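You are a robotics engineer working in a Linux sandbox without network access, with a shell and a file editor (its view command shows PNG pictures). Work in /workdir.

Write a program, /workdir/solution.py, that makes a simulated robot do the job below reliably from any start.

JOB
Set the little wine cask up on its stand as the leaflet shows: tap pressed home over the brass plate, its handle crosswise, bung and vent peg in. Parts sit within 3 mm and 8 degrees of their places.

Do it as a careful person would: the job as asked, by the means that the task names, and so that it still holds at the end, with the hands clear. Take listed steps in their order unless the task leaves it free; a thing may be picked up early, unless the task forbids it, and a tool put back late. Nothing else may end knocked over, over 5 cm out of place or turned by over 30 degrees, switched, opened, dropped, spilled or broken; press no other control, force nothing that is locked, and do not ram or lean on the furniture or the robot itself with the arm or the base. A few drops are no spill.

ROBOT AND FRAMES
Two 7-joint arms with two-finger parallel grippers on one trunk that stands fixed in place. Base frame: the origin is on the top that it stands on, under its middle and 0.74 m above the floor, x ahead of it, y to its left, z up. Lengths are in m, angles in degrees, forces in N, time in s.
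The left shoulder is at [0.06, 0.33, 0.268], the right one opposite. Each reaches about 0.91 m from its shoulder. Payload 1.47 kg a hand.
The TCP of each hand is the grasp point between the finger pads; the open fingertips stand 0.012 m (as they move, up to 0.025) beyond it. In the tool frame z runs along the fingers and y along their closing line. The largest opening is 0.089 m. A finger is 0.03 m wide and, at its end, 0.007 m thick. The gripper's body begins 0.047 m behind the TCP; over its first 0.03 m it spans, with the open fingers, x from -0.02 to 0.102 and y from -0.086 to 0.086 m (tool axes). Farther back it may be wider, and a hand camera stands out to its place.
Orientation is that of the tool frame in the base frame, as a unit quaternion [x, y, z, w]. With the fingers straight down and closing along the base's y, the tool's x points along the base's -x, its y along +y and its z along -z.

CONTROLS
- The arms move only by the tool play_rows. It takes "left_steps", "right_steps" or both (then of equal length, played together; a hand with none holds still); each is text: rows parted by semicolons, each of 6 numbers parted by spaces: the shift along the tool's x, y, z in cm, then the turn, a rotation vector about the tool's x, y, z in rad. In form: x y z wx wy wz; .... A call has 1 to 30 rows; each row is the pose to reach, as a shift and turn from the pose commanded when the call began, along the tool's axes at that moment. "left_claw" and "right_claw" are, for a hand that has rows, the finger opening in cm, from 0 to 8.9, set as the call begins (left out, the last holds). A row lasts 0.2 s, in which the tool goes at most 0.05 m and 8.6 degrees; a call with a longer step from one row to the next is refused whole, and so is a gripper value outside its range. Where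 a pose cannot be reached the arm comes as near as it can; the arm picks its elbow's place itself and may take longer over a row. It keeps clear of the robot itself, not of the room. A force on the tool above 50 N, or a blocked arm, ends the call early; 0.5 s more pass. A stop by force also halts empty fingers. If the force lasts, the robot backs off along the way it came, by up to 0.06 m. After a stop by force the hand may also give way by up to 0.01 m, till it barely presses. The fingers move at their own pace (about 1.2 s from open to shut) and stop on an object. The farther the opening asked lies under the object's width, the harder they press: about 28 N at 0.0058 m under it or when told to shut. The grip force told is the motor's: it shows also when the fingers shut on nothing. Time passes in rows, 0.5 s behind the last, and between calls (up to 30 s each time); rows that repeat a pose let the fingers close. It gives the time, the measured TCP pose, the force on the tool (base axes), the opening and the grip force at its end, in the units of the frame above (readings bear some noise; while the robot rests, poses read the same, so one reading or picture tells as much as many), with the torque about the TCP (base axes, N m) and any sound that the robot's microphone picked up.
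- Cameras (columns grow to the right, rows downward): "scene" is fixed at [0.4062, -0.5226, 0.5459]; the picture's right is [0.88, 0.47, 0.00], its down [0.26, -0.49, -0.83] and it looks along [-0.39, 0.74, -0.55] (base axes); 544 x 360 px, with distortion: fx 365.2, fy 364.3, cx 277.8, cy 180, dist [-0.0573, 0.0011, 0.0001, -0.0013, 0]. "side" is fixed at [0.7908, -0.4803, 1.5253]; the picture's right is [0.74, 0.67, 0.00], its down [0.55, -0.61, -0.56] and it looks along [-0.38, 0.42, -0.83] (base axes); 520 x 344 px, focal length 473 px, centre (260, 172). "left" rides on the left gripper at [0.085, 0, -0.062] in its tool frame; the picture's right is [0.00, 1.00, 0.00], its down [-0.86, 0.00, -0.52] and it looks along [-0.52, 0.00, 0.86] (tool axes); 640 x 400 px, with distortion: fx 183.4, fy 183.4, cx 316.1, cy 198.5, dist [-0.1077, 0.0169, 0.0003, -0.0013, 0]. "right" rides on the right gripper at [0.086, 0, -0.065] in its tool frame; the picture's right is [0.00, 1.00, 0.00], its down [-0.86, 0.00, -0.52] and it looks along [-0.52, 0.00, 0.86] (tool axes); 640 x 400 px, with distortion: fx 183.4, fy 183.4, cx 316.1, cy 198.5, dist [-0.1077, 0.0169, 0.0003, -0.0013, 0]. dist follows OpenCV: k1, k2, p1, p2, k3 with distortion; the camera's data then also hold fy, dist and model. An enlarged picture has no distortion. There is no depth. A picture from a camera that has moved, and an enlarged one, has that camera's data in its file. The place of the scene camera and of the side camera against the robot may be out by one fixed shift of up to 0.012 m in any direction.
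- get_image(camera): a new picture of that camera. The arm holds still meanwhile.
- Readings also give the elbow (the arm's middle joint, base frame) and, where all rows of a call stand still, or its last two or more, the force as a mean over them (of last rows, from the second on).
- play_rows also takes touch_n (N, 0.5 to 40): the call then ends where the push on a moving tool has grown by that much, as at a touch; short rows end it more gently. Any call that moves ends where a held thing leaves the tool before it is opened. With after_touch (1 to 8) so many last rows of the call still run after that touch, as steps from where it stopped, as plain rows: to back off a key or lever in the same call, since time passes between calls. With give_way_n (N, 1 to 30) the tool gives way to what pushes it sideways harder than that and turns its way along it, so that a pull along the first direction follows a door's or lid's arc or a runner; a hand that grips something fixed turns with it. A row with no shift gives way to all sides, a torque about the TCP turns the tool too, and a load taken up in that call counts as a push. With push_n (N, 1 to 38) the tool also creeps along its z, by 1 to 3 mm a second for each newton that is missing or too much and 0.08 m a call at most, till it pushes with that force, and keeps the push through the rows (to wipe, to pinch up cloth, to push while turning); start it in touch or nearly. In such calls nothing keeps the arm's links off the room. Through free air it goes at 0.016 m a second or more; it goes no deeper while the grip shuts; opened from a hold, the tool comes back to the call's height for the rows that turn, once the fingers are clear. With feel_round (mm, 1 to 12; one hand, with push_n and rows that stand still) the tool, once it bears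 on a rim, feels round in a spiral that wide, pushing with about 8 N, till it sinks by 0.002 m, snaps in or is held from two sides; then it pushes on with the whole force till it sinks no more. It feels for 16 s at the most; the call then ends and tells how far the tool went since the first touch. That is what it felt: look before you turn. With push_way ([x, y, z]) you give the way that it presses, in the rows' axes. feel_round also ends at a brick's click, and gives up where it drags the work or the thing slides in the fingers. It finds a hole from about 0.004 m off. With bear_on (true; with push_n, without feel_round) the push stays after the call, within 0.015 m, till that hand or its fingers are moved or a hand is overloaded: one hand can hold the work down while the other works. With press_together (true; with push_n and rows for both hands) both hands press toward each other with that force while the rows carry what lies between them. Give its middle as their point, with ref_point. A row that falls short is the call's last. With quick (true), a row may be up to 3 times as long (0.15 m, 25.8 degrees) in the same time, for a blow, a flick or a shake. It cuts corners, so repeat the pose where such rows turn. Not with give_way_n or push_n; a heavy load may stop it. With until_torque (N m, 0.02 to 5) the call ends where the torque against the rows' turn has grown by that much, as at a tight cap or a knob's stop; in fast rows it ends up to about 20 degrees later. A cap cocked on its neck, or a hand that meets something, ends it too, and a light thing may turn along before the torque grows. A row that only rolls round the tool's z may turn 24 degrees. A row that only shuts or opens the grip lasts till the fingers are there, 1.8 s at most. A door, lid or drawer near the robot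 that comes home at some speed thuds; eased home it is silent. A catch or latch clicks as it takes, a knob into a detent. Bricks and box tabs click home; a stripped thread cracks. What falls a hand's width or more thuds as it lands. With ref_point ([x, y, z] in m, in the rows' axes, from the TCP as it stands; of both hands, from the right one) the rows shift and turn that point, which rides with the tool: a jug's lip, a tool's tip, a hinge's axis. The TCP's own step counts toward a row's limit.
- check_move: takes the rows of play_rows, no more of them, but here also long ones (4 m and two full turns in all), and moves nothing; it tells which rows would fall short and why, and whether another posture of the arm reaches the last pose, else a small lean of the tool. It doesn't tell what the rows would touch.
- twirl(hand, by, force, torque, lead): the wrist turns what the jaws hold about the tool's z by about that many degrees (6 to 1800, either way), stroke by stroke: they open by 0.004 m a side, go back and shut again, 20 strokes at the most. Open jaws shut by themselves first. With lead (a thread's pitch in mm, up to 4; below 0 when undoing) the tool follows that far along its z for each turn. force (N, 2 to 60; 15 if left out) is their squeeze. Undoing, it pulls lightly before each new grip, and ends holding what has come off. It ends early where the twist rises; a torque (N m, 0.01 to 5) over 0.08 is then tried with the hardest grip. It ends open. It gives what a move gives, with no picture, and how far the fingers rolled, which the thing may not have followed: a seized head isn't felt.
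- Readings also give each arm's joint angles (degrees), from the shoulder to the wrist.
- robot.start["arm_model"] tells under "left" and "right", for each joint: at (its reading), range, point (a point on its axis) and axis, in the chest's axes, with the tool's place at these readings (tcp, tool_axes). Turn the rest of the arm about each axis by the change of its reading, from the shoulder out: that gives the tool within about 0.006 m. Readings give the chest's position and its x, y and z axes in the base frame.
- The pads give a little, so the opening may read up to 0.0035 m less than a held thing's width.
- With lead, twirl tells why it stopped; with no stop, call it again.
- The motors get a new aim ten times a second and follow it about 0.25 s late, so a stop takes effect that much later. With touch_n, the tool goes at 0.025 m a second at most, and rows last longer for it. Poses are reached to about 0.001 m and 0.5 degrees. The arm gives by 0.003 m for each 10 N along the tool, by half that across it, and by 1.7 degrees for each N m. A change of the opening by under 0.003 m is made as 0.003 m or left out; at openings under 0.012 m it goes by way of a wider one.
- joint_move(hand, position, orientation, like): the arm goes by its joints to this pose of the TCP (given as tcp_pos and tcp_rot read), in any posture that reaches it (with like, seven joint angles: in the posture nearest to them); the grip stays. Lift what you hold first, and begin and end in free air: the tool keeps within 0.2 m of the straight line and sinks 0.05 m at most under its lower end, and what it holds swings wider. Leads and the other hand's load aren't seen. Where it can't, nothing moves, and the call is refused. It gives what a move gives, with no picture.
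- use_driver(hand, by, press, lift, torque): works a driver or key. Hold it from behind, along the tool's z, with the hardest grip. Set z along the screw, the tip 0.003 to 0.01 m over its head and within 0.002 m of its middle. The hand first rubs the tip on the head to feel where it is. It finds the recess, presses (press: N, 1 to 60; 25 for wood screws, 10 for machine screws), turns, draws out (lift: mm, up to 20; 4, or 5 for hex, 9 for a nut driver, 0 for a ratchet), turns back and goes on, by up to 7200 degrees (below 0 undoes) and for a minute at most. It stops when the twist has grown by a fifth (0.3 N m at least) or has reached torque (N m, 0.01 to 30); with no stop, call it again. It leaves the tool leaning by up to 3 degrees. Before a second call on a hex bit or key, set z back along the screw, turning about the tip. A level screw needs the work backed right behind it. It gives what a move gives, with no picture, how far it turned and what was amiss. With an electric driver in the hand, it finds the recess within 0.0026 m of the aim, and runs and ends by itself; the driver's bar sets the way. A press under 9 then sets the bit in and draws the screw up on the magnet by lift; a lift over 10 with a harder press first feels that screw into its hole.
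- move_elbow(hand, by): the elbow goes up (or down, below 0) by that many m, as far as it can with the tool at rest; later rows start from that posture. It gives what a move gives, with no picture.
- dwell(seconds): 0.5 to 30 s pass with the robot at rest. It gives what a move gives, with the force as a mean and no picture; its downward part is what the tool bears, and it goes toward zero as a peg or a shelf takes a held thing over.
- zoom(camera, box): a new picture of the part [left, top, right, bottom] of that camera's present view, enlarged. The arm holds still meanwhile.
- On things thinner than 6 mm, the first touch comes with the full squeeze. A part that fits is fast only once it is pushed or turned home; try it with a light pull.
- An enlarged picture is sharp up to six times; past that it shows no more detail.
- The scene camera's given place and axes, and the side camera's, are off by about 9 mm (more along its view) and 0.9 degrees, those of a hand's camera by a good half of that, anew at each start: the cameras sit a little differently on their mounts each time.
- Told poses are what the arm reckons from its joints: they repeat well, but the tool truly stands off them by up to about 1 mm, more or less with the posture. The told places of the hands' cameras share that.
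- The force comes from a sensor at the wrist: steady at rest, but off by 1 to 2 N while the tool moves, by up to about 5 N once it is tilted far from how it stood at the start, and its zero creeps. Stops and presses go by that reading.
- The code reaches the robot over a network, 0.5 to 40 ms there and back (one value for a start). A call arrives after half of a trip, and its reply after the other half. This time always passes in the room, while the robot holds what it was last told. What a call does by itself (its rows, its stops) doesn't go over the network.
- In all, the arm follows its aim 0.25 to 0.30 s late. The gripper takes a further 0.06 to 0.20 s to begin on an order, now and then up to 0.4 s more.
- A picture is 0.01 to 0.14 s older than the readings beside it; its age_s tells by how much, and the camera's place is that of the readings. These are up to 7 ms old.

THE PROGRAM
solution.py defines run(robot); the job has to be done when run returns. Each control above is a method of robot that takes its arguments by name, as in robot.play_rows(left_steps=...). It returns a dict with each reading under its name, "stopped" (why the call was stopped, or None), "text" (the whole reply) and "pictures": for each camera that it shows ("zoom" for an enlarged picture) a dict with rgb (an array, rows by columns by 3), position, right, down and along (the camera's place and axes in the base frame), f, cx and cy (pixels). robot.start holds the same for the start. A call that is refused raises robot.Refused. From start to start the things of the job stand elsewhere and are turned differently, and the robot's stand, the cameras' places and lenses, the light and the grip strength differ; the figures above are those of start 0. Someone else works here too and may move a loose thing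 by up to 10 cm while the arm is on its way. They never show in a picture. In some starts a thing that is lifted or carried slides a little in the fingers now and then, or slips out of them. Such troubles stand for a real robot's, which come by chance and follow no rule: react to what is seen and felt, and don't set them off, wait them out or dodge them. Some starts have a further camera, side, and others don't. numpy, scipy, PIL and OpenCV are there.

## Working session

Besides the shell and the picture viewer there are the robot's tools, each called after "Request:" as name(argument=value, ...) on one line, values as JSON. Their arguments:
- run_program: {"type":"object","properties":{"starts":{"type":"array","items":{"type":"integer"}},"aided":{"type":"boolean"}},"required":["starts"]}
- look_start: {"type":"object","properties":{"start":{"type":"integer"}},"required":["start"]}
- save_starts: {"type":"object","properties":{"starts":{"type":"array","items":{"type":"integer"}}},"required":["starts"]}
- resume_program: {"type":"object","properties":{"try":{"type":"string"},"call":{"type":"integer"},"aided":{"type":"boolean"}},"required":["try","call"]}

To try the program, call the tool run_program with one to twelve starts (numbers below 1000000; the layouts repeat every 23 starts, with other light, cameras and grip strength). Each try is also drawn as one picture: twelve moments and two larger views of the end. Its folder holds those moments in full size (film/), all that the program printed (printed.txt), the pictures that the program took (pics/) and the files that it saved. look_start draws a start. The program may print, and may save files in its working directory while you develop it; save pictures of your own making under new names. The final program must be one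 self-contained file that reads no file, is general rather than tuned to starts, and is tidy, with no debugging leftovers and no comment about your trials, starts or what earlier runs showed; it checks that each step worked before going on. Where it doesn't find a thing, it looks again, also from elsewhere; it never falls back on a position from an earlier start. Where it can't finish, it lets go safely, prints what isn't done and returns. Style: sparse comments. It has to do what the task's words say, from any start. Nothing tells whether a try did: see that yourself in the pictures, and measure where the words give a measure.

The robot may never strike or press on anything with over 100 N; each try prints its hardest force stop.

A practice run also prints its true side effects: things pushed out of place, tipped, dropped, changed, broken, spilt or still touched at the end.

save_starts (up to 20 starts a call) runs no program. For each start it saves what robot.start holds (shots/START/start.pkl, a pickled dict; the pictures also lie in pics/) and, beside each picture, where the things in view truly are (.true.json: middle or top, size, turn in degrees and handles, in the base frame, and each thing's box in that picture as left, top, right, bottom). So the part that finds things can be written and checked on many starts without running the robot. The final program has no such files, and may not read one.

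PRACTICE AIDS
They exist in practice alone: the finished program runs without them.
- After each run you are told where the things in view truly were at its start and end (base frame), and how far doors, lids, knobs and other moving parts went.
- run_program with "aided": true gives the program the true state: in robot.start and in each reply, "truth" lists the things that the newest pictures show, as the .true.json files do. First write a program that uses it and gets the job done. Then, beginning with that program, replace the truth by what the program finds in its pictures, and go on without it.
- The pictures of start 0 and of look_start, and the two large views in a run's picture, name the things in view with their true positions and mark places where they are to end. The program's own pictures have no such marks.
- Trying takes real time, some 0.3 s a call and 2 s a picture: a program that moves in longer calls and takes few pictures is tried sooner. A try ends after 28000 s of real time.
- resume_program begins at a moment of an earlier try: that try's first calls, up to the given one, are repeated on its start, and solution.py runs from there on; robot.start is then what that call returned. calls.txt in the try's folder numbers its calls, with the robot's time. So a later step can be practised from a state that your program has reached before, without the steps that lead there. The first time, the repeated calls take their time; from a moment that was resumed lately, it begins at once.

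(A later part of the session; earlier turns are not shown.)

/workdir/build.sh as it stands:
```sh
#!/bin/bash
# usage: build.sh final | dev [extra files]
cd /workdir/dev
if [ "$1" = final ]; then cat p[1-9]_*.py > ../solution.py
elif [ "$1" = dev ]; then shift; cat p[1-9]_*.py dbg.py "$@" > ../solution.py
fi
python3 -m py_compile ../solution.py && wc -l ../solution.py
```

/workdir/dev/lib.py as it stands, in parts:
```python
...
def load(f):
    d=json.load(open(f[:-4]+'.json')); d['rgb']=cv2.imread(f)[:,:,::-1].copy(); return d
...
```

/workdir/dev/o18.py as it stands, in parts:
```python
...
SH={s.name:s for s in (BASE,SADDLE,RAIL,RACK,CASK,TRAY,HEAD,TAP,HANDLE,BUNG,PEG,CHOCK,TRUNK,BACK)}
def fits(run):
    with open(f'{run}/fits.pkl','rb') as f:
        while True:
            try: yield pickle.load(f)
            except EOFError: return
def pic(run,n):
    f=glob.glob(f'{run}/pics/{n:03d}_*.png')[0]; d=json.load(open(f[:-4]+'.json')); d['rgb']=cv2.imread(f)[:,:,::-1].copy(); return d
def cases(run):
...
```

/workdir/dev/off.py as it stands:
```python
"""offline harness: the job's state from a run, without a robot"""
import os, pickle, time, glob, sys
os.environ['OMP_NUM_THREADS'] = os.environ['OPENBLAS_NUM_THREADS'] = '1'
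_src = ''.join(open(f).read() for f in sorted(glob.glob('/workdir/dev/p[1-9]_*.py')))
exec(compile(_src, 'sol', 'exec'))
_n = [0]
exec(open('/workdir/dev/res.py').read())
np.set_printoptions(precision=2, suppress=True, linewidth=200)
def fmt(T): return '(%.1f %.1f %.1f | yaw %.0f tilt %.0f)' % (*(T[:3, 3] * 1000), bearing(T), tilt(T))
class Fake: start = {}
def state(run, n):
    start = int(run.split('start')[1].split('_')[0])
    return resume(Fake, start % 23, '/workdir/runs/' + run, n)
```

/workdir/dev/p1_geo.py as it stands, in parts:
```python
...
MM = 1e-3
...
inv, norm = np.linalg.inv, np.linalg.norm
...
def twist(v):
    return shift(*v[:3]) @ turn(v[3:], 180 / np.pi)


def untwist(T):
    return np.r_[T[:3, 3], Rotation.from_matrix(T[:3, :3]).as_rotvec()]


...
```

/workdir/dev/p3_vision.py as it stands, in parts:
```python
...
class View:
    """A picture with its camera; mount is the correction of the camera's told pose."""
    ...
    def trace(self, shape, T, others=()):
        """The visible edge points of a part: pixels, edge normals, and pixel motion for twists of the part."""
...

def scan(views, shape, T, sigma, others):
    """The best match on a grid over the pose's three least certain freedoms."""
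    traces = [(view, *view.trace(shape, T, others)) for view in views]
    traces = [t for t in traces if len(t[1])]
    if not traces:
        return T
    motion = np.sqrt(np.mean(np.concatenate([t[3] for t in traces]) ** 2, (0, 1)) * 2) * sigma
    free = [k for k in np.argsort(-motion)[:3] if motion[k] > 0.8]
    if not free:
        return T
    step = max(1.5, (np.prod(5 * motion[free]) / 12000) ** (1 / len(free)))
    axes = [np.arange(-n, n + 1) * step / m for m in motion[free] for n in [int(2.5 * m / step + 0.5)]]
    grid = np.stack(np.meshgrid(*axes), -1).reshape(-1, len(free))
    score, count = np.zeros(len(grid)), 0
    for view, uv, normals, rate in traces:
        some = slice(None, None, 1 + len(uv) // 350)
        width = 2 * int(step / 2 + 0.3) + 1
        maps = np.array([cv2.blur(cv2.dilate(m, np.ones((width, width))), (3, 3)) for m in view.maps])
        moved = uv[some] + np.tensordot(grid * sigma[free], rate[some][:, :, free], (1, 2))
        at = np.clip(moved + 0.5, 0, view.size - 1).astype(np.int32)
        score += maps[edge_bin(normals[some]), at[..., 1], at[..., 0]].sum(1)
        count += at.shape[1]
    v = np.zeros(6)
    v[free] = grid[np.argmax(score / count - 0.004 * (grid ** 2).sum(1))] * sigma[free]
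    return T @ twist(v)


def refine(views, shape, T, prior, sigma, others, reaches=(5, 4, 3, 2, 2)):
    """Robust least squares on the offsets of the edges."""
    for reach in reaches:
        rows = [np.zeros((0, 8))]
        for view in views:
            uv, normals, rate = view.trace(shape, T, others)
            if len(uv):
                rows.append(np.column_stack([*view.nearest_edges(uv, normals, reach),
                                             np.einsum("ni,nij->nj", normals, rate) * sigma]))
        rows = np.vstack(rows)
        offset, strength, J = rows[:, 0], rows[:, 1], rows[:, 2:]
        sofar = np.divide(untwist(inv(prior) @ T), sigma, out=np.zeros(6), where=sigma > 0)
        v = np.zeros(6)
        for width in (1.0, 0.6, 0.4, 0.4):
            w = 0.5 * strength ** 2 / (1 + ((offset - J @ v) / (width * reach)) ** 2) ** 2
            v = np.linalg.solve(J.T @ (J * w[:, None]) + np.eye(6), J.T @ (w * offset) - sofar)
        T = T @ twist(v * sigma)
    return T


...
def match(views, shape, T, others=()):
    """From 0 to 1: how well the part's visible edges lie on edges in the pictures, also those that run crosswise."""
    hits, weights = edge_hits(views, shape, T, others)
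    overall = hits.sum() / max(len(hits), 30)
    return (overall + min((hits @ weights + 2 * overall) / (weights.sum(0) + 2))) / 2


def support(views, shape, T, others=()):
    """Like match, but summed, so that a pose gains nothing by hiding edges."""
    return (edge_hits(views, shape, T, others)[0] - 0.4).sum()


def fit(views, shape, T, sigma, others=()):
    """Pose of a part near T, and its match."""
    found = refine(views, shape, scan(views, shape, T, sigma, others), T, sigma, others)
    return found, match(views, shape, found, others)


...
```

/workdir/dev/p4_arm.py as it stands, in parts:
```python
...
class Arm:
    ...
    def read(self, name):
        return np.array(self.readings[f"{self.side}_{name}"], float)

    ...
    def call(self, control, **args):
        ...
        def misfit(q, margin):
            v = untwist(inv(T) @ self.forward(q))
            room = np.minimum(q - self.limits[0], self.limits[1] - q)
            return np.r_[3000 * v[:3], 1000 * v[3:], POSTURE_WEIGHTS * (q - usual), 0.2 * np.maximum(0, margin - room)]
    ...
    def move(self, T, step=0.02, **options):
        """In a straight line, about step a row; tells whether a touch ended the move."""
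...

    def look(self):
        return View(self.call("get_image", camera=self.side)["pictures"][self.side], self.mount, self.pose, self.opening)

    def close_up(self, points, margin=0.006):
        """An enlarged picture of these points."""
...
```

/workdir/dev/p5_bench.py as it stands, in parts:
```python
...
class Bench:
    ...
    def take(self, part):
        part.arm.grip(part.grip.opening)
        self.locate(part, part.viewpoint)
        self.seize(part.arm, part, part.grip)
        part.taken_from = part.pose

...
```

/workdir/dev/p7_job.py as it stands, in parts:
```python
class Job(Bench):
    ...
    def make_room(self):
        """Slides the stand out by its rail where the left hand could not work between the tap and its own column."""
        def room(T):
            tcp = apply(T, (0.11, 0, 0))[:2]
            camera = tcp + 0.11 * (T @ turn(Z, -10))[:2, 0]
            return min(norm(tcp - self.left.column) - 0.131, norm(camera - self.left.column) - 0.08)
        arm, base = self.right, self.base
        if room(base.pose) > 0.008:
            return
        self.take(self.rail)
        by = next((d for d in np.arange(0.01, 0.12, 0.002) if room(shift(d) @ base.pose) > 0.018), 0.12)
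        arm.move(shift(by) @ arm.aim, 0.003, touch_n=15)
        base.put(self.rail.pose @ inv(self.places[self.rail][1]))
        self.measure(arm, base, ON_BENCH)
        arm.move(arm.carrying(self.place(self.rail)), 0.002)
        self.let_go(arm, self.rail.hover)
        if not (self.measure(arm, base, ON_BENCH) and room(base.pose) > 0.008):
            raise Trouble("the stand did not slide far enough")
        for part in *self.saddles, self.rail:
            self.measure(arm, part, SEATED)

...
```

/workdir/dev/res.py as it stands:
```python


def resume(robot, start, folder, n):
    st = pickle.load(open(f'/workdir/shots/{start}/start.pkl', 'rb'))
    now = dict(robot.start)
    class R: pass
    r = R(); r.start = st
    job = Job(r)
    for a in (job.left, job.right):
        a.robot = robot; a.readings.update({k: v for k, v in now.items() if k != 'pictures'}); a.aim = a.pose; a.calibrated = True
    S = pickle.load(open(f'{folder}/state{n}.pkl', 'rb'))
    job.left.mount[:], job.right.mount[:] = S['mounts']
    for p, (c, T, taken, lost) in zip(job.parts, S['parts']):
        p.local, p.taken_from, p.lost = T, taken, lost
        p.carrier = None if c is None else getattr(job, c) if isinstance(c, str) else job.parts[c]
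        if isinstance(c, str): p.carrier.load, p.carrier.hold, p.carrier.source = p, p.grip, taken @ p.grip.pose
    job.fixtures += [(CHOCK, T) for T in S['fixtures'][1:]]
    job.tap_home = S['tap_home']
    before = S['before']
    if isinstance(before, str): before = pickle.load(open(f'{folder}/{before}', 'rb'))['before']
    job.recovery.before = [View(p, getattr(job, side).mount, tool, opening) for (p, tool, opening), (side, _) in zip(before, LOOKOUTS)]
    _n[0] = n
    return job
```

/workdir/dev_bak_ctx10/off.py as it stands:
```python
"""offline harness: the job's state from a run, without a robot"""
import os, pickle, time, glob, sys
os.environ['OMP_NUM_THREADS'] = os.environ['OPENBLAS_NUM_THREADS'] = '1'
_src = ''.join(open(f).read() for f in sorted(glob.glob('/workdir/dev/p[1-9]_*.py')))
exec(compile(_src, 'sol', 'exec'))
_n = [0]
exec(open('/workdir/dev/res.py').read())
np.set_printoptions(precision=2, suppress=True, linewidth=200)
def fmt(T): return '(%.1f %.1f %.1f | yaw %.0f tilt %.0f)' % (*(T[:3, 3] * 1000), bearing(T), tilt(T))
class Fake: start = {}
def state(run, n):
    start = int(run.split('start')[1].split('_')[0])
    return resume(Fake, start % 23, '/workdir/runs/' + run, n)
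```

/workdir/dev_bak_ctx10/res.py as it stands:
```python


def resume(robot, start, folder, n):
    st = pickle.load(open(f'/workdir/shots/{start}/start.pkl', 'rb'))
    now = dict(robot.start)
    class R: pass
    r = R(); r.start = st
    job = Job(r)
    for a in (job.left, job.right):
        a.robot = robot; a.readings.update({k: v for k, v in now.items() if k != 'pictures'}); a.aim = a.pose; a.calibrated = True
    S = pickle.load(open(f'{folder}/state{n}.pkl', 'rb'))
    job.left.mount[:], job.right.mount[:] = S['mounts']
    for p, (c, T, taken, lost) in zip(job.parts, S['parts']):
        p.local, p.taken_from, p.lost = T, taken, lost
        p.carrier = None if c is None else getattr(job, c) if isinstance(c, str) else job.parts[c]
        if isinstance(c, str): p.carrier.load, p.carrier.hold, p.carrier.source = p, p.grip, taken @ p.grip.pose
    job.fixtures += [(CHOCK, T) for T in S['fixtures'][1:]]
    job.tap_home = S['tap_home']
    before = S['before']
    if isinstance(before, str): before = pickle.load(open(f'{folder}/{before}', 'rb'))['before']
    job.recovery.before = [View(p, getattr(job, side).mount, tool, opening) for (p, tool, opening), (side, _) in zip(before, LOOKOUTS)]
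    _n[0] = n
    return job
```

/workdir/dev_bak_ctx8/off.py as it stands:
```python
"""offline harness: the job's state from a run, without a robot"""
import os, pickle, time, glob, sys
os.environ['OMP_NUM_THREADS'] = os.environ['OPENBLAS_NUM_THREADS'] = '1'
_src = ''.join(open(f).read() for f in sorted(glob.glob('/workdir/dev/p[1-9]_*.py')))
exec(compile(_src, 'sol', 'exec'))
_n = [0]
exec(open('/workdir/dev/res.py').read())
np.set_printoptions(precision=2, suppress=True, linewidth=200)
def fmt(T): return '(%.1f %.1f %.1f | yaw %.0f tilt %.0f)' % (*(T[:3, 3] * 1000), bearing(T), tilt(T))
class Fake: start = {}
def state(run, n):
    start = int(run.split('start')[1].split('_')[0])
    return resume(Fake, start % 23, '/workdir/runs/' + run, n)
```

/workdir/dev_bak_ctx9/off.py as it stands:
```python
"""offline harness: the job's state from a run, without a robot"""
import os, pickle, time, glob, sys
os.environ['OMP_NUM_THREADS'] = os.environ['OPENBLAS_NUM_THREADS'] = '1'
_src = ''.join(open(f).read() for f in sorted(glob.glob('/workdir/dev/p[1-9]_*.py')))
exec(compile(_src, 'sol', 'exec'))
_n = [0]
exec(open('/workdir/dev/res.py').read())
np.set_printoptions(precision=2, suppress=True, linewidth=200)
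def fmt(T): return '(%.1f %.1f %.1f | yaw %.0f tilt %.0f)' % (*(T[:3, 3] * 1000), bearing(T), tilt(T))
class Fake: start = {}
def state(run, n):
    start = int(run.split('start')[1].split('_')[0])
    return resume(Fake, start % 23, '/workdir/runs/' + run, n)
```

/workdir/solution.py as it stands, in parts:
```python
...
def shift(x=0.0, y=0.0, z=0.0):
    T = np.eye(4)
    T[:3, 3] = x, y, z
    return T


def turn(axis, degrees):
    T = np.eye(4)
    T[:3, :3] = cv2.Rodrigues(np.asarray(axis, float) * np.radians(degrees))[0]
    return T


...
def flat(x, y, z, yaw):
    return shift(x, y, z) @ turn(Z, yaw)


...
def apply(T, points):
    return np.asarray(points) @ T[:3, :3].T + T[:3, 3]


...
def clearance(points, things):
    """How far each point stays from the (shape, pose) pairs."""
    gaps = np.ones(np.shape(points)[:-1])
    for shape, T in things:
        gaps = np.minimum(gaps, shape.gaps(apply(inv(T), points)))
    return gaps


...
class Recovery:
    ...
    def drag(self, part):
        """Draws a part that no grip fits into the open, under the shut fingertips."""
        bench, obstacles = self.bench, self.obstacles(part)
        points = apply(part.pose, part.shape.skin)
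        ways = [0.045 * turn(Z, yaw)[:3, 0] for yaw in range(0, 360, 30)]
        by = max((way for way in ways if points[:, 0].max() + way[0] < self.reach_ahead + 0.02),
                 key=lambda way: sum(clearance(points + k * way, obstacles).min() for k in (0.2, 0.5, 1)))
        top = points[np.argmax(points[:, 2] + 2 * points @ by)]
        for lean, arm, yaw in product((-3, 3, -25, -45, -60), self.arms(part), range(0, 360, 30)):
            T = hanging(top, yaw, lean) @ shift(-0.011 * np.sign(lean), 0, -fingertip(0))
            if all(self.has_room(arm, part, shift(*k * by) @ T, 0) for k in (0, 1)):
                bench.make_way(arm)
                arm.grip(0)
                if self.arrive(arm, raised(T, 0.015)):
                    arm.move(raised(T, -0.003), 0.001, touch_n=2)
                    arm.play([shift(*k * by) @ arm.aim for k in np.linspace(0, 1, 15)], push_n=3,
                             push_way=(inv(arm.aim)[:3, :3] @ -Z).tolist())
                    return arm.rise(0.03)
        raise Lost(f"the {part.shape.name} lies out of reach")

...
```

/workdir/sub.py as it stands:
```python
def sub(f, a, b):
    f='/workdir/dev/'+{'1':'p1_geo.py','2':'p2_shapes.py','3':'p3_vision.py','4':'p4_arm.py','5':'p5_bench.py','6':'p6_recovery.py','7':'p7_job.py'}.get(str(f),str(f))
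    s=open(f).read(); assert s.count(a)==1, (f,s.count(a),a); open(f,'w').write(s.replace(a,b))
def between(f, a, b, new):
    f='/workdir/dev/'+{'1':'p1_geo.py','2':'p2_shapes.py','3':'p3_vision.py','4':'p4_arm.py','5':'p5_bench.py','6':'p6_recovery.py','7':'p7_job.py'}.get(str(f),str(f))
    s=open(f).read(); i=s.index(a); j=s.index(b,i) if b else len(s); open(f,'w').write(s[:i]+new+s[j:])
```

```bash
cd /workdir/dev && python3 - <<'E'
s=open('o18.py').read()
s=s.replace("""    f=glob.glob(f'{run}/pics/{n:03d}_*.png')[0];""","""    ns=[int(l.split()[0]) for l in open(run+'/calls.txt') if 'zoom' in l or 'get_image' in l]
    fs=sorted((f for f in glob.glob(f'{run}/pics/*.png') if '/000_' not in f),key=lambda f:int(f.split('/')[-1].split('_')[0]))
    f=fs[ns.index(n)];""")
open('o18.py','w').write(s)
E
python3 o18.py 036_start120 036_start121 036_start122 036_start114
```

```text
start120 73 prior [ -1.0  -0.6   0.4] found [  0.4  -0.0   0.1] 0.78 81 refine [  0.4  -0.0   0.1] 0.78 81 ref [  0.4  -0.0   0.1] 0.77 80
start120 84 prior [  0.4  -0.0   0.1] found [ -0.0  -0.1   0.1] 0.77 77 refine [ -0.0  -0.1   0.1] 0.77 77 ref [  0.0  -0.1   0.1] 0.77 77
start120 97 prior [ -0.0  -0.1   0.1] found [  0.1  -0.8   0.0] 0.82 58 refine [  0.1  -0.8   0.0] 0.82 59 ref [ -0.0  -0.8  -0.0] 0.79 55
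start120 107 prior [  0.1  -0.8   0.0] found [  0.3  -0.8   0.0] 0.82 64 refine [  0.3  -0.8   0.0] 0.82 64 ref [  0.1  -0.8   0.0] 0.79 58
start120 156 prior [  0.3  -0.8   0.0] found [ -0.4   0.2   0.1] 0.75 35 refine [ -0.4   0.2   0.1] 0.75 35 ref [ -0.2   0.2   0.1] 0.76 36
start120 168 prior [ -0.4   0.2   0.1] found [ -0.0   2.1  -1.5] 0.65 36 refine [ -0.1  -0.3  -0.1] 0.67 42 ref [ -0.1  -0.1  -0.1] 0.67 41
start120 180 prior [ -0.0   2.1  -1.5] found [ -0.5  -0.0   0.1] 0.77 40 refine [ -0.5   2.3  -1.3] 0.59 21 ref [ -0.4  -0.1   0.1] 0.77 41
start120 190 prior [ -0.5  -0.0   0.1] found [ -0.2   2.2  -1.8] 0.64 35 refine [ -0.3  -0.4  -0.2] 0.63 39 ref [ -0.2  -0.2  -0.3] 0.63 39
start120 203 prior [ -0.2   2.2  -1.8] found [  0.2  -0.8  -0.0] 0.74 33 refine [  0.4   2.2  -2.0] 0.44 3 ref [  0.1  -0.8   0.0] 0.73 32
start120 213 prior [  0.2  -0.8  -0.0] found [ -0.1  -0.7   0.0] 0.82 40 refine [ -0.1  -0.7   0.0] 0.82 40 ref [ -0.1  -0.6   0.0] 0.81 39
start121 73 prior [ -0.4   0.7  -0.8] found [ -1.0   0.1   0.1] 0.82 86 refine [ -1.0   0.1   0.1] 0.81 85 ref [ -0.9   0.1   0.1] 0.81 84
start121 82 prior [ -1.0   0.1   0.1] found [ -1.2  -0.1   0.1] 0.83 89 refine [ -1.2  -0.0   0.1] 0.83 89 ref [ -1.1  -0.0   0.1] 0.83 88
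start121 95 prior [ -1.2  -0.1   0.1] found [ -1.1   1.3   0.1] 0.81 57 refine [ -1.1   0.1   0.0] 0.77 51 ref [ -1.0   0.1   0.0] 0.77 50
start121 107 prior [ -1.1   1.3   0.1] found [ -0.9   1.2   0.0] 0.84 63 refine [ -0.9   1.2   0.0] 0.84 63 ref [ -1.0   0.2   0.1] 0.76 50
start121 120 prior [ -0.9   1.2   0.0] found [  0.1  -0.4   0.1] 0.76 50 refine [ -0.0  -0.4   0.1] 0.76 49 ref [  0.1  -0.3   0.1] 0.78 52
start121 130 prior [  0.1  -0.4   0.1] found [  0.5   3.1  -2.0] 0.65 36 refine [  0.4  -0.4   0.1] 0.74 53 ref [  0.3  -0.3   0.1] 0.75 53
start121 142 prior [  0.5   3.1  -2.0] found [  0.4   2.8  -1.9] 0.66 36 refine [  0.4   2.8  -1.9] 0.66 36 ref [  0.3  -0.1   0.0] 0.74 41
start121 155 prior [  0.4   2.8  -1.9] found [  0.0   3.2  -2.0] 0.64 33 refine [  0.0   3.2  -2.0] 0.63 33 ref [ -0.0  -0.0  -0.1] 0.74 44
start121 167 prior [  0.0   3.2  -2.0] found [ -0.0   3.1  -2.0] 0.68 40 refine [ -0.0   3.1  -2.0] 0.67 39 ref [ -0.1  -0.1  -0.0] 0.76 47
start121 177 prior [ -0.0   3.1  -2.0] found [ -0.3   2.9  -1.0] 0.71 51 refine [ -0.3   2.9  -1.0] 0.71 51 ref [ -0.0   0.0   0.5] 0.54 25
start121 190 prior [ -0.3   2.9  -1.0] found [ -1.6   3.7  -1.0] 0.86 36 refine [ -1.6   3.7  -1.0] 0.86 36 ref [  0.1   0.1   0.2] 0.34 -1
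start121 200 prior [ -1.6   3.7  -1.0] found [ -1.6   3.7  -1.0] 0.85 40 refine [ -1.6   3.7  -1.0] 0.85 40 ref [ -0.7   0.1   0.1] 0.39 -1
start122 72 prior [ -0.1  -0.4   0.3] found [  0.1  -0.2   0.2] 0.85 86 refine [  0.1  -0.2   0.2] 0.85 86 ref [  0.1  -0.1   0.1] 0.83 83
start122 83 prior [  0.1  -0.2   0.2] found [  0.4  -0.4   0.2] 0.83 88 refine [  0.4  -0.4   0.2] 0.83 88 ref [  0.4  -0.3   0.2] 0.83 87
start122 96 prior [  0.4  -0.4   0.2] found [  0.4  -0.2   0.2] 0.81 69 refine [  0.4  -0.2   0.2] 0.82 70 ref [  0.2  -0.2   0.1] 0.79 66
start122 105 prior [  0.4  -0.2   0.2] found [  0.9  -0.3   0.2] 0.86 67 refine [  0.9  -0.3   0.2] 0.86 67 ref [  0.1  -0.3   0.2] 0.61 47
start122 118 prior [  0.9  -0.3   0.2] found [  0.6  -0.5   0.2] 0.86 51 refine [  0.6  -0.5   0.2] 0.86 51 ref [  0.5  -0.4   0.2] 0.87 53
start122 130 prior [  0.6  -0.5   0.2] found [  1.0  -0.7   0.1] 0.86 81 refine [  1.0  -0.7   0.1] 0.86 81 ref [  0.5  -0.4  -0.0] 0.83 71
start122 143 prior [  1.0  -0.7   0.1] found [  0.6  -0.5   0.2] 0.94 41 refine [  0.6  -0.5   0.2] 0.94 41 ref [  0.5  -0.4   0.2] 0.92 40
start122 154 prior [  0.6  -0.5   0.2] found [  0.5  -0.4   0.2] 0.89 44 refine [  0.5  -0.4   0.2] 0.89 44 ref [  0.4  -0.3   0.2] 0.88 44
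start114 73 prior [ -0.1   0.5   0.2] found [  0.2   0.6   0.1] 0.79 83 refine [  0.2   0.6   0.1] 0.79 83 ref [  0.3  -0.1   0.3] 0.72 65
start114 85 prior [  0.2   0.6   0.1] found [  0.2   0.5   0.0] 0.82 88 refine [  0.2   0.5   0.0] 0.82 88 ref [  0.3   0.5   0.1] 0.75 72
start114 98 prior [  0.2   0.5   0.0] found [  0.6   0.4   0.1] 0.84 67 refine [  0.5   0.4   0.1] 0.84 67 ref [  0.5   0.5   0.1] 0.83 64
start114 110 prior [  0.6   0.4   0.1] found [  0.4   0.2   0.1] 0.86 68 refine [  0.4   0.2   0.1] 0.86 68 ref [  0.3   0.3   0.1] 0.78 54
start114 123 prior [  0.4   0.2   0.1] found [ -0.4   0.1  -0.1] 0.64 35 refine [ -0.4   0.0  -0.1] 0.64 36 ref [ -0.5   0.1   0.0] 0.64 36
start114 136 prior [ -0.4   0.1  -0.1] found [  0.7   3.2  -1.7] 0.61 32 refine [  0.2   0.1   0.0] 0.79 60 ref [  0.1   0.0   0.1] 0.79 62
start114 149 prior [  0.7   3.2  -1.7] found [  0.4  -0.2   0.1] 0.87 41 refine [  1.0   2.6  -1.7] 0.49 12 ref [  0.3  -0.1   0.1] 0.86 40
start114 159 prior [  0.4  -0.2   0.1] found [  0.4  -0.1   0.1] 0.86 42 refine [  0.4  -0.1   0.1] 0.86 42 ref [  0.2  -0.0   0.1] 0.84 41
```

```bash
cd /workdir && python3 - <<'E'
import sys; sys.path.insert(0,'/workdir')
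from sub import *
sub(3,'''def scan(views, shape, T, sigma, others):
    """The best match on a grid over the pose's three least certain freedoms."""
    traces = [(view, *view.trace(shape, T, others)) for view in views]
    traces = [t for t in traces if len(t[1])]
    if not traces:
        return T
''','''def scan(views, shape, T, sigma, others):
    """The best two distinct matches on a grid over the pose's three least certain freedoms."""
    traces = [(view, *view.trace(shape, T, others)) for view in views]
    traces = [t for t in traces if len(t[1])]
    if not traces:
        return
''')
sub(3,'''    if not free:
        return T
''','''    if not free:
        return
''')
sub(3,'''    v = np.zeros(6)
    v[free] = grid[np.argmax(score / count - 0.004 * (grid ** 2).sum(1))] * sigma[free]
    return T @ twist(v)
''','''    score, v = score / count - 0.004 * (grid ** 2).sum(1), np.zeros(6)
    for _ in range(2):
        best = grid[score.argmax()]
        v[free] = best * sigma[free]
        yield T @ twist(v)
        score[norm((grid - best) * motion[free], axis=1) < 3 * step] = -1
''')
sub(3,'''    found = refine(views, shape, scan(views, shape, T, sigma, others), T, sigma, others)
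''','''    found = max((refine(views, shape, start, T, sigma, others) for start in (T, *scan(views, shape, T, sigma, others))),
                key=lambda pose: support(views, shape, pose, others))
''')
E
cd dev; cat > o19.py <<'E'
from o18 import *
# replay single-view fits; show where the new fit differs from the logged one
for run in sys.argv[1:]:
    run='/workdir/runs/'+run; t=time.process_time(); N=0; V={}
    for k,vs,name,T,sigma,others,found,m in fits(run):
        if len(vs)!=1 or name not in SH or vs[0][2] is None: continue
        n,mount,tool,opening=vs[0]
        v=View(pic(run,n),mount,tool,opening); O=[(SH[s],P) for s,P in others]; s=SH[name]
        F,q=fit([v],s,T,sigma,O); N+=1
        d=untwist(inv(found)@F)
        if (norm(d[:3])>.6*MM or np.degrees(norm(d[3:5 if name in('bung','vent peg') else 6]))>1) and max(q,m)>.55:
            print(run[-8:],n,name,'m %.2f>%.2f'%(m,q),'s %.0f>%.0f'%(support([v],s,found,O),support([v],s,F,O)),'old',(untwist(inv(T)@found)*np.r_[[1e3]*3,[57.3]*3]).round(1),'new',(untwist(inv(T)@F)*np.r_[[1e3]*3,[57.3]*3]).round(1),flush=True)
    print(run[-8:],N,'fits %.0fs'%(time.process_time()-t))
E
(python3 o19.py 036_start120 036_start114 036_start116 > /tmp/a.txt & python3 o19.py 036_start121 036_start123 036_start119 > /tmp/b.txt; wait); cat /tmp/a.txt /tmp/b.txt | sed -E 's/ +/ /g; s/\[ /[/g' | cut -c1-150
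```

```text
start120 96 saddle m 0.53>0.78 s 15>50 old [0. 0.1 -0.1 -0.1 -0.8 -0.2] new [-0.1 0.3 13. -0.3 -0.9 -0.5]
start120 168 base m 0.65>0.67 s 36>42 old [0.4 1.2 0.2 0. -0. -1.6] new [0.3 -0.5 0.2 0. -0. -0.1]
start120 190 base m 0.64>0.63 s 35>39 old [0.2 1.5 0.1 0. -0. -1.9] new [0.2 -0.5 0. 0. 0. -0.3]
start120 250 tap m 0.70>0.78 s 49>67 old [0.3 -0.5 0.3 -0. 0.1 0.1] new [0.3 -0.5 0.3 -0. 0.2 -4.6]
start120 250 tap m 0.70>0.70 s 50>50 old [0.1 -0.4 5.2 -0. 0.1 0.1] new [0.1 -0.4 5.2 -0. 0.2 1.2]
start120 270 cask head m 0.82>0.82 s 18>19 old [0.2 -0. -0.3 0. 0. -0. ] new [-0.3 0. -0.9 -0. 0.1 -0. ]
start120 171 fits 25s
start114 72 saddle m 0.55>0.58 s 22>32 old [-0.2 0.5 -0.8 0. 0.8 0.2] new [0.1 0.8 2.5 -0. -0.1 -0.1]
start114 97 saddle m 0.57>0.92 s 35>63 old [0. 0.9 -0.6 -0.2 0.5 -0.1] new [0.5 1. 4.3 -0.4 -0.5 -0.3]
start114 97 saddle m 0.48>0.58 s 18>24 old [0.1 0.5 -0.9 -0.1 0.8 0.4] new [0.7 0.7 -1.3 -0.1 -1.4 0.3]
start114 136 base m 0.61>0.79 s 32>60 old [1.1 2.4 0.2 0. -0. -1.7] new [0.6 0.1 0.3 0. -0.1 0.1]
start114 196 tap m 0.67>0.67 s 48>50 old [0.1 0.5 -0. -0.4 -0.1 2. ] new [-0.1 0.6 -0.1 -0.4 -0.3 -1.9]
start114 196 tap m 0.68>0.70 s 49>50 old [0.1 0.5 0. -0.4 0. -0.5] new [0.2 0.5 0. -0.4 0. 1.3]
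start114 196 tap m 0.66>0.66 s 48>49 old [-0.1 0.5 4.9 -0.4 -0.1 2.1] new [-0.2 0.6 4.8 -0.4 -0.4 -1.9]
start114 142 fits 23s
start116 119 rail m 0.81>0.87 s 27>33 old [-0.5 0. 7.5 -0.1 -2.2 -0.1] new [-0.9 0.1 9.2 -0.1 0.3 -0.1]
start116 208 tap m 0.79>0.81 s 54>56 old [-0.2 -0.1 5.1 -0.3 -0.3 0.8] new [-0.2 -0.1 5.1 -0.3 -0.2 -0.5]
start116 230 cask head m 0.83>0.83 s 18>19 old [-0.6 0.4 0.2 0. 0. 0. ] new [-1.2 0.5 -0.3 -0. 0.1 0. ]
start116 260 handle m 0.45>0.59 s 7>18 old [-1.4 -0.9 3.8 0.1 -0.6 0. ] new [-1. -0.3 5.1 -0.1 -0.7 -0. ]
start116 149 fits 24s
start121 26 tray m 0.61>0.62 s 21>21 old [-1.2 1.6 -0. -0. -0. -0.6] new [2.6 1.6 -0. -0. 0. -0.6]
start121 130 base m 0.65>0.74 s 36>52 old [0.5 2.6 0.1 0. -0. -2.1] new [0.3 -0. 0.1 0. -0. 0. ]
start121 141 rail m 0.64>0.71 s 22>29 old [0.1 -0.3 6.2 0. -2.3 0.3] new [0.1 -0.3 6.4 -0. -3.9 0.3]
start121 142 base m 0.66>0.73 s 36>41 old [-0.1 -0.3 0.3 0. -0.1 0.1] new [-0. -2.3 0.2 0. -0.1 1.8]
start121 155 base m 0.64>0.72 s 33>42 old [-0.4 0.3 0.1 0. -0. -0.1] new [-0.4 -1.8 0.1 0. -0. 1.5]
start121 167 base m 0.68>0.73 s 40>45 old [-0. -0.1 0.2 0. -0.1 0. ] new [0. -2.3 0.1 0. -0. 1.7]
start121 237 tap m 0.71>0.72 s 55>56 old [-0.1 0.5 -0. -0.5 -0.2 -0.1] new [-0.1 0.4 -0. -0.5 -0. 1.8]
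start121 237 tap m 0.75>0.87 s 57>79 old [-0.1 0.5 -0. -0.5 0.2 0.5] new [-0.2 0.5 -0.1 -0.5 -0.1 -3.5]
start121 237 tap m 0.71>0.70 s 54>56 old [-0.3 0.4 4.9 -0.5 -0. 3.3] new [-0.3 0.4 4.9 -0.5 -0.2 0.2]
start121 237 tap m 0.74>0.87 s 56>79 old [-0.2 0.5 4.9 -0.5 0.1 -0.5] new [-0.2 0.5 4.9 -0.5 -0.1 -3.5]
start121 285 handle m 0.50>0.56 s 13>17 old [-1. 0.7 3.4 -0. -0.3 0. ] new [-1.4 0.7 4.1 -0.1 -0.7 0. ]
start121 164 fits 25s
start123 3 base m 0.49>0.56 s 27>47 old [-0.1 -0.9 -1.1 0. 0.2 -0.4] new [-6.9 1.2 -10.2 0. -0.2 1.3]
start123 3 base m 0.50>0.59 s 23>42 old [-0.8 -0.9 11.4 0. -0.1 1.1] new [-0.8 -0.5 -2.2 0.1 -0. 0.4]
start123 191 cask head m 0.89>0.91 s 65>67 old [-1. 0.2 0.7 0.4 0. -0. ] new [-1.5 0.2 0.3 0.6 0. -0. ]
start123 149 fits 24s
start119 38 rail m 0.58>0.65 s 44>45 old [0.3 -2.1 0. 0. 0. -1.4] new [0.3 -0.9 -0. 0. 0. 1.1]
start119 122 rail m 0.42>0.66 s 2>23 old [-0.1 -0.4 0.4 0. -0.5 -0.1] new [-0.7 0.3 10.4 0. -1.9 -0.2]
start119 180 cask head m 0.86>0.89 s 54>56 old [-0.2 0.6 0.9 0.4 -0. 0. ] new [-0.8 0.6 0.5 0.6 -0. 0. ]
start119 196 tap m 0.71>0.90 s 49>73 old [-0.2 -0.1 0.1 0. -0.1 -0. ] new [-0.2 -0.2 0. 0. -0.3 3.9]
start119 196 tap m 0.77>0.91 s 53>74 old [-0.2 -0.1 0. 0. -0.1 1.3] new [-0.2 -0.1 0. 0. -0.2 -3.9]
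start119 196 tap m 0.71>0.72 s 51>51 old [-0.3 -0.2 5. 0. -0.1 0.6] new [-0.3 -0.2 5. 0. -0.1 -1.1]
start119 196 tap m 0.68>0.71 s 47>51 old [-0.3 -0.1 5. 0. -0.2 2.7] new [-0.3 -0.1 5. 0. -0.1 -3.3]
start119 142 fits 23s
```

```bash
cd /workdir && python3 - <<'E'
import sys; sys.path.insert(0,'/workdir')
from sub import *
sub(3,'''def refine(views''','''def deviation(prior, T, sigma):
    """How far T is from prior, in units of its uncertainty."""
    return np.divide(untwist(inv(prior) @ T), sigma, out=np.zeros(6), where=sigma > 0)


def refine(views''')
sub(3,'''        sofar = np.divide(untwist(inv(prior) @ T), sigma, out=np.zeros(6), where=sigma > 0)
        v = np.zeros(6)
''','''        sofar, v = deviation(prior, T, sigma), np.zeros(6)
''')
sub(3,'''    found = max((refine(views, shape, start, T, sigma, others) for start in (T, *scan(views, shape, T, sigma, others))),
                key=lambda pose: support(views, shape, pose, others))
    return found, match(views, shape, found, others)
''','''    found = [refine(views, shape, start, T, sigma, others) for start in (T, *scan(views, shape, T, sigma, others))]
    best = max(found, key=lambda pose: support(views, shape, pose, others) - norm(deviation(T, pose, sigma)) ** 2 / 2)
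    return best, match(views, shape, best, others)
''')
E
cd dev; (python3 o19.py 036_start120 036_start115 036_start117 036_start124 > /tmp/a.txt & python3 o19.py 036_start121 036_start118 036_start122 036_start125 > /tmp/b.txt; wait); cat /tmp/a.txt /tmp/b.txt | sed -E 's/ +/ /g; s/\[ /[/g' | grep -vE " (tap|saddle|rail) " | cut -c1-150
```

```text
start120 168 base m 0.65>0.67 s 36>42 old [0.4 1.2 0.2 0. -0. -1.6] new [0.3 -0.5 0.2 0. -0. -0.1]
start120 190 base m 0.64>0.63 s 35>39 old [0.2 1.5 0.1 0. -0. -1.9] new [0.2 -0.5 0. 0. 0. -0.3]
start120 270 cask head m 0.82>0.82 s 18>19 old [0.2 -0. -0.3 0. 0. -0. ] new [-0.3 0. -0.9 -0. 0.1 -0. ]
start120 171 fits 27s
start115 213 cask head m 0.80>0.83 s 24>26 old [-0.5 0.2 0.3 0. -0.1 0. ] new [-1. 0.2 -0.3 -0. 0. 0. ]
start115 255 handle m 0.72>0.92 s 28>42 old [-0.1 0.7 -0.2 -0.1 -0. 0. ] new [-0.3 -0.2 -0.5 -0.1 -0.6 0. ]
start115 141 fits 24s
start117 180 cask head m 0.90>0.92 s 62>64 old [0.2 0.4 0.3 -0.1 -0.1 0. ] new [-0.4 0.4 -0.1 0.1 -0. 0. ]
start117 143 fits 25s
start124 146 cask m 0.41>0.70 s 8>100 old [-0.2 -1.8 4.7 -1.5 -0.4 0.1] new [-0.3 0.1 10.3 4. -0.3 0.1]
start124 143 fits 24s
start121 130 base m 0.65>0.74 s 36>52 old [0.5 2.6 0.1 0. -0. -2.1] new [0.3 -0. 0.1 0. -0. 0. ]
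start121 142 base m 0.66>0.73 s 36>41 old [-0.1 -0.3 0.3 0. -0.1 0.1] new [-0. -2.3 0.2 0. -0.1 1.8]
start121 155 base m 0.64>0.72 s 33>42 old [-0.4 0.3 0.1 0. -0. -0.1] new [-0.4 -1.8 0.1 0. -0. 1.5]
start121 167 base m 0.68>0.73 s 40>45 old [-0. -0.1 0.2 0. -0.1 0. ] new [0. -2.3 0.1 0. -0. 1.7]
start121 285 handle m 0.50>0.56 s 13>17 old [-1. 0.7 3.4 -0. -0.3 0. ] new [-1.4 0.7 4.1 -0.1 -0.7 0. ]
start121 164 fits 28s
start118 180 cask head m 0.90>0.94 s 57>62 old [0.6 0.7 0.5 0.4 -0. 0. ] new [-0.1 1. 0.1 -0.4 -0. 0. ]
start118 215 cask head m 0.79>0.90 s 18>21 old [-1.3 -0.4 0.2 0. 0. -0. ] new [-2.1 0.2 -0.4 -0. 0.1 -0. ]
start118 141 fits 24s
start122 142 fits 24s
start125 208 cask head m 0.88>0.90 s 26>28 old [0.1 -0.1 0.5 -0. -0. -0. ] new [-1. 0.3 -0.4 0. 0. 0. ]
start125 140 fits 23s
```

```bash
cd /workdir && python3 - <<'E'
import sys; sys.path.insert(0,'/workdir')
from sub import *
sub(6,'''        ways = [0.045 * turn(Z, yaw)[:3, 0] for yaw in range(0, 360, 30)]
        by = max((way for way in ways if points[:, 0].max() + way[0] < self.reach_ahead + 0.02),
                 key=lambda way: sum(clearance(points + k * way, obstacles).min() for k in (0.2, 0.5, 1)))
''','''        spare = max(self.reach_ahead + 0.02 - points[:, 0].max(), -0.03)
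        ways = [0.045 * turn(Z, yaw)[:3, 0] for yaw in range(0, 360, 30)]
        by = max((way for way in ways if way[0] < spare),
                 key=lambda way: sum(clearance(points + k * way, obstacles).min() for k in (0.2, 0.5, 1)))
''')
E
cd dev && cat > o20.py <<'E'
from off import *
import json
col=np.array([.06,.33])
def room(T):
    tcp = apply(T, (0.11, 0, 0))[:2]; camera = tcp + 0.11 * (T @ turn(Z, -10))[:2, 0]
    return min(norm(tcp - col) - 0.131, norm(camera - col) - 0.08)
for s in range(23):
    f=sorted(glob.glob(f'/workdir/shots/{s}/**/*.true.json',recursive=True))
    for g in f:
        d=json.load(open(g)); d=d if isinstance(d,list) else d.get('things',d)
        b=[t for t in d if 'base' in t.get('name','')]
        if b: break
    b=b[0]; T=flat(*b['middle'][:2],0,[v for k,v in b.items() if 'turn' in k][0])
    print(s,fmt(T),'%.0f'%(room(T)*1e3), '' if room(T)>.008 else next(round(d*1e3) for d in np.arange(0.01, 0.2, 0.002) if room(shift(d) @ T) > 0.018))
E
python3 o20.py; cd ..; ./build.sh final; python3 - <<'E'
import ast,re
src=open('/workdir/solution.py').read(); t=ast.parse(src)
names=set()
for n in ast.walk(t):
    if isinstance(n,(ast.FunctionDef,ast.ClassDef)): names.add(n.name)
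    if isinstance(n,ast.alias): names.add((n.asname or n.name).split('.')[0])
    if isinstance(n,ast.Name) and isinstance(n.ctx,ast.Store): names.add(n.id)
    if isinstance(n,ast.Attribute) and isinstance(n.ctx,ast.Store): names.add(n.attr)
print('used once:',[n for n in names if len(re.findall(r'\b'+n+r'\b',src))==1])
for f in ast.walk(t):
    if isinstance(f,ast.FunctionDef):
        used={n.id for n in ast.walk(f) if isinstance(n,ast.Name) and isinstance(n.ctx,ast.Load)}
        un=[a.arg for a in f.args.args if a.arg not in used]+[n.id for n in ast.walk(f) if isinstance(n,ast.Name) and isinstance(n.ctx,ast.Store) and n.id not in used and n.id!='_']
        if un: print(f.name,un)
print('long lines',[i+1 for i,l in enumerate(src.split('\n')) if len(l)>120])
E
```

```text
1896 ../solution.py
used once: []
seize ['self']
lift ['self']
ease_down ['self']
passes ['self']
press ['self']
long lines [228, 777, 967, 980, 1038, 1211]Traceback (most recent call last):
  File "/workdir/dev/o20.py", line 13, in <module>
    b=b[0]; T=flat(*b['middle'][:2],0,[v for k,v in b.items() if 'turn' in k][0])
                    ~^^^^^^^^^^
KeyError: 'middle'
```

```bash
cd /workdir && python3 -c "
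import json,glob
d=json.load(open(sorted(glob.glob('shots/1/**/*.true.json',recursive=True))[-1])); print(str(d)[:500])"; for l in 228 777 967 980 1038 1211; do sed -n ${l}p solution.py; done
```

```text
{'time_s': 0.0, 'things': [{'name': 'cask stand base', 'centre': [0.199, 0.127, 0.01], 'size': [0.22, 0.12, 0.02], 'yaw': 115.0, 'tilt': 0, 'foot_top_z': [0.0, 0.02], 'box': [140, 162, 241, 230]}, {'name': 'cask saddle', 'centre': [0.16, -0.12, 0.034], 'size': [0.092, 0.012, 0.068], 'yaw': 90.0, 'tilt': 0, 'foot_top_z': [0.0, 0.068], 'box': [143, 110, 166, 143]}, {'name': 'cask saddle', 'centre': [0.09, -0.12, 0.034], 'size': [0.092, 0.012, 0.068], 'yaw': 90.0, 'tilt': 0, 'foot_top_z': [0.0, 0.0
        return np.unique(np.vstack([np.linspace(a, b, 2 + int(norm(b - a) / 0.007)) for a, b in pairs]).round(4), axis=0)
    """Mount correction that reconciles (view, fitted pose) pairs of one part on the bench; the part's pose, the misfit."""
        return View(self.call("get_image", camera=self.side)["pictures"][self.side], self.mount, self.pose, self.opening)
        return View(self.call("zoom", camera=self.side, box=box)["pictures"]["zoom"], self.mount, self.pose, self.opening)
        self.regions = {self.rack: (0.18, -0.1), self.rail: (0.25, -0.08), self.cask: (0.1, 0.13), self.tray: (0.2, 0.45)}
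        """Lowers the held part through these heights above T, yielding sideways; tells whether it stayed under limit."""
```

```bash
cd /workdir && python3 - <<'E'
import sys; sys.path.insert(0,'/workdir')
from sub import *
sub(1,'''        return np.unique(np.vstack([np.linspace(a, b, 2 + int(norm(b - a) / 0.007)) for a, b in pairs]).round(4), axis=0)
''','''        points = np.vstack([np.linspace(a, b, 2 + int(norm(b - a) / 0.007)) for a, b in pairs])
        return np.unique(points.round(4), axis=0)
''')
sub(3,'"""Mount correction that reconciles (view, fitted pose) pairs of one part on the bench; the part\'s pose, the misfit."""','"""Mount correction that reconciles (view, fitted pose) pairs of one part; that part\'s pose, and the misfit."""')
sub(4,'''    def look(self):
        return View(self.call("get_image", camera=self.side)["pictures"][self.side], self.mount, self.pose, self.opening)
''','''    def look(self):
        picture = self.call("get_image", camera=self.side)["pictures"][self.side]
        return View(picture, self.mount, self.pose, self.opening)
''')
sub(4,'''        return View(self.call("zoom", camera=self.side, box=box)["pictures"]["zoom"], self.mount, self.pose, self.opening)
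''','''        picture = self.call("zoom", camera=self.side, box=box)["pictures"]["zoom"]
        return View(picture, self.mount, self.pose, self.opening)
''')
sub(5,'''        self.regions = {self.rack: (0.18, -0.1), self.rail: (0.25, -0.08), self.cask: (0.1, 0.13), self.tray: (0.2, 0.45)}
''','''        self.regions = {self.rack: (0.18, -0.1), self.rail: (0.25, -0.08), self.cask: (0.1, 0.13),
                        self.tray: (0.2, 0.45)}
''')
sub(5,'"""Lowers the held part through these heights above T, yielding sideways; tells whether it stayed under limit."""','"""Lowers the held part through these heights above T, yielding sideways; false once it bears over limit."""')
E
cd dev && sed -i "s/b\['middle'\]/b['centre']/; s/\[v for k,v in b.items() if 'turn' in k\]\[0\]/b['yaw']/" o20.py && python3 o20.py | awk '{printf "%s; ", $0} END {print ""}' | sed 's/ 0.0 | yaw//g; s/ tilt 0//g'
```

```text
0 (208.0 118.0 80) 66 ; 1 (199.0 127.0 115) -16 34; 2 (239.0 109.0 117) 19 ; 3 (241.0 168.0 62) 111 ; 4 (174.0 126.0 83) 28 ; 5 (228.0 136.0 78) 79 ; 6 (220.0 105.0 94) 60 ; 7 (222.0 122.0 77) 81 ; 8 (184.0 103.0 110) -11 30; 9 (267.0 157.0 85) 95 ; 10 (262.0 165.0 76) 105 ; 11 (161.0 104.0 84) 31 ; 12 (244.0 121.0 72) 111 ; 13 (225.0 113.0 75) 92 ; 14 (168.0 109.0 78) 42 ; 15 (212.0 127.0 88) 51 ; 16 (205.0 171.0 84) 33 ; 17 (253.0 151.0 75) 102 ; 18 (257.0 161.0 107) 46 ; 19 (204.0 174.0 92) 17 ; 20 (204.0 129.0 79) 58 ; 21 (213.0 175.0 103) 6 14; 22 (254.0 187.0 92) 62 ; 
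```

```bash
cd /workdir/dev && cat > o21.py <<'E'
from off import *
col=np.array([.06,.33]); rng=np.random.default_rng(0)
def room(T):
    tcp = apply(T, (0.11, 0, 0))[:2]; camera = tcp + 0.11 * (T @ turn(Z, -10))[:2, 0]
    return min(norm(tcp - col) - 0.131, norm(camera - col) - 0.08)
out=[];o2=[]
for _ in range(1500):
    T=flat(rng.uniform(.16,.22)+rng.choice([0,.05]),rng.uniform(.10,.19),0,rng.uniform(60,120))
    out.append(0 if room(T)>.008 else next(d for d in np.arange(0.01, 0.2, 0.002) if room(shift(d) @ T) > 0.018))
    o2.append(0 if room(T)>.008 else next(d for d in np.arange(0.01, 0.2, 0.002) if any(room(shift(*d*turn(Z,a)[:2,0]) @ T) > 0.018 for a in (0,-15,-30,-45,-60))))
for o in np.array(out),np.array(o2): print([(t,round((o>t).mean(),3)) for t in (0,.03,.04,.048,.06,.08)])
E
python3 o21.py; grep -n -i "make_room\|slide" /workdir/NOTES* 2>/dev/null | head
```

```text
[(0, np.float64(0.196)), (0.03, np.float64(0.101)), (0.04, np.float64(0.069)), (0.048, np.float64(0.047)), (0.06, np.float64(0.024)), (0.08, np.float64(0.003))]
[(0, np.float64(0.196)), (0.03, np.float64(0.091)), (0.04, np.float64(0.061)), (0.048, np.float64(0.037)), (0.06, np.float64(0.019)), (0.08, np.float64(0.001))]
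19:run 011 (start 6): right-hand pipeline worked to cask (all loose fits; cask 4N, axis z=.104). start 6 has in-hand slides (3.3mm down). head at x=60, hole z=-20 r5.85, chime inner r38. left vs right arm frames differ ~1mm
20:tap: loose until collar; 'heard: snap' (reply['heard']) at ~25N (start 6), then fast. barrel slips in grip at ~30N. cask slides on saddles at 1.5N. arm sideways stiffness ~2.2N/mm.
26:[ctx4] tap can yaw ~6deg in hand on slide -> multi-start yaws + support(); dev/lib.py fits(run)/views_of/others_of replay fits; arm.tare/lean; Blocked/attempt
27:run021 (12 starts): 10 fitted all. troubles are random per try (not per start no.). mover moved rail (twice, after last picture). slides up to 15mm. slip-out ~10% of tries (saddle upright; rail landed on side)
```

```bash
cd /workdir && python3 - <<'E'
import sys; sys.path.insert(0,'/workdir')
from sub import *
sub(7,'''        """Slides the stand out by its rail where the left hand could not work between the tap and its own column."""
''','''        """Eases the stand aside by its rail where the left hand could not work between the tap and its own column."""
''')
sub(7,'''        arm, base = self.right, self.base
        if room(base.pose) > 0.008:
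            return
        self.take(self.rail)
        by = next((d for d in np.arange(0.01, 0.12, 0.002) if room(shift(d) @ base.pose) > 0.018), 0.12)
        arm.move(shift(by) @ arm.aim, 0.003, touch_n=15)
''','''        arm, base = self.right, self.base
        if room(base.pose) > 0.008:
            return
        self.take(self.rail)
        goals = [shift(0.044 * share) @ base.pose @ turn(Z, -18 * share) for share in np.linspace(0.2, 1, 17)]
        goal = next((T for T in goals if room(T) > 0.018), goals[-1])
        arm.move(goal @ inv(base.pose) @ arm.aim, 0.003, touch_n=15)
''')
E
cd dev; cat >> o21.py <<'E'
o=[]
for _ in range(1500):
    T=flat(rng.uniform(.16,.22)+rng.choice([0,.05]),rng.uniform(.10,.19),0,rng.uniform(60,120))
    o.append(room(shift(.044)@T@turn(Z,-18)))
print(np.sort(o)[:12]*1e3)
E
python3 o21.py | tail -1; cd ..; ./build.sh dev
```

```text
[ 7.23  8.12  8.47  9.83 10.06 11.29 12.06 13.09 17.74 18.54 19.92 20.2 ]
2023 ../solution.py
```

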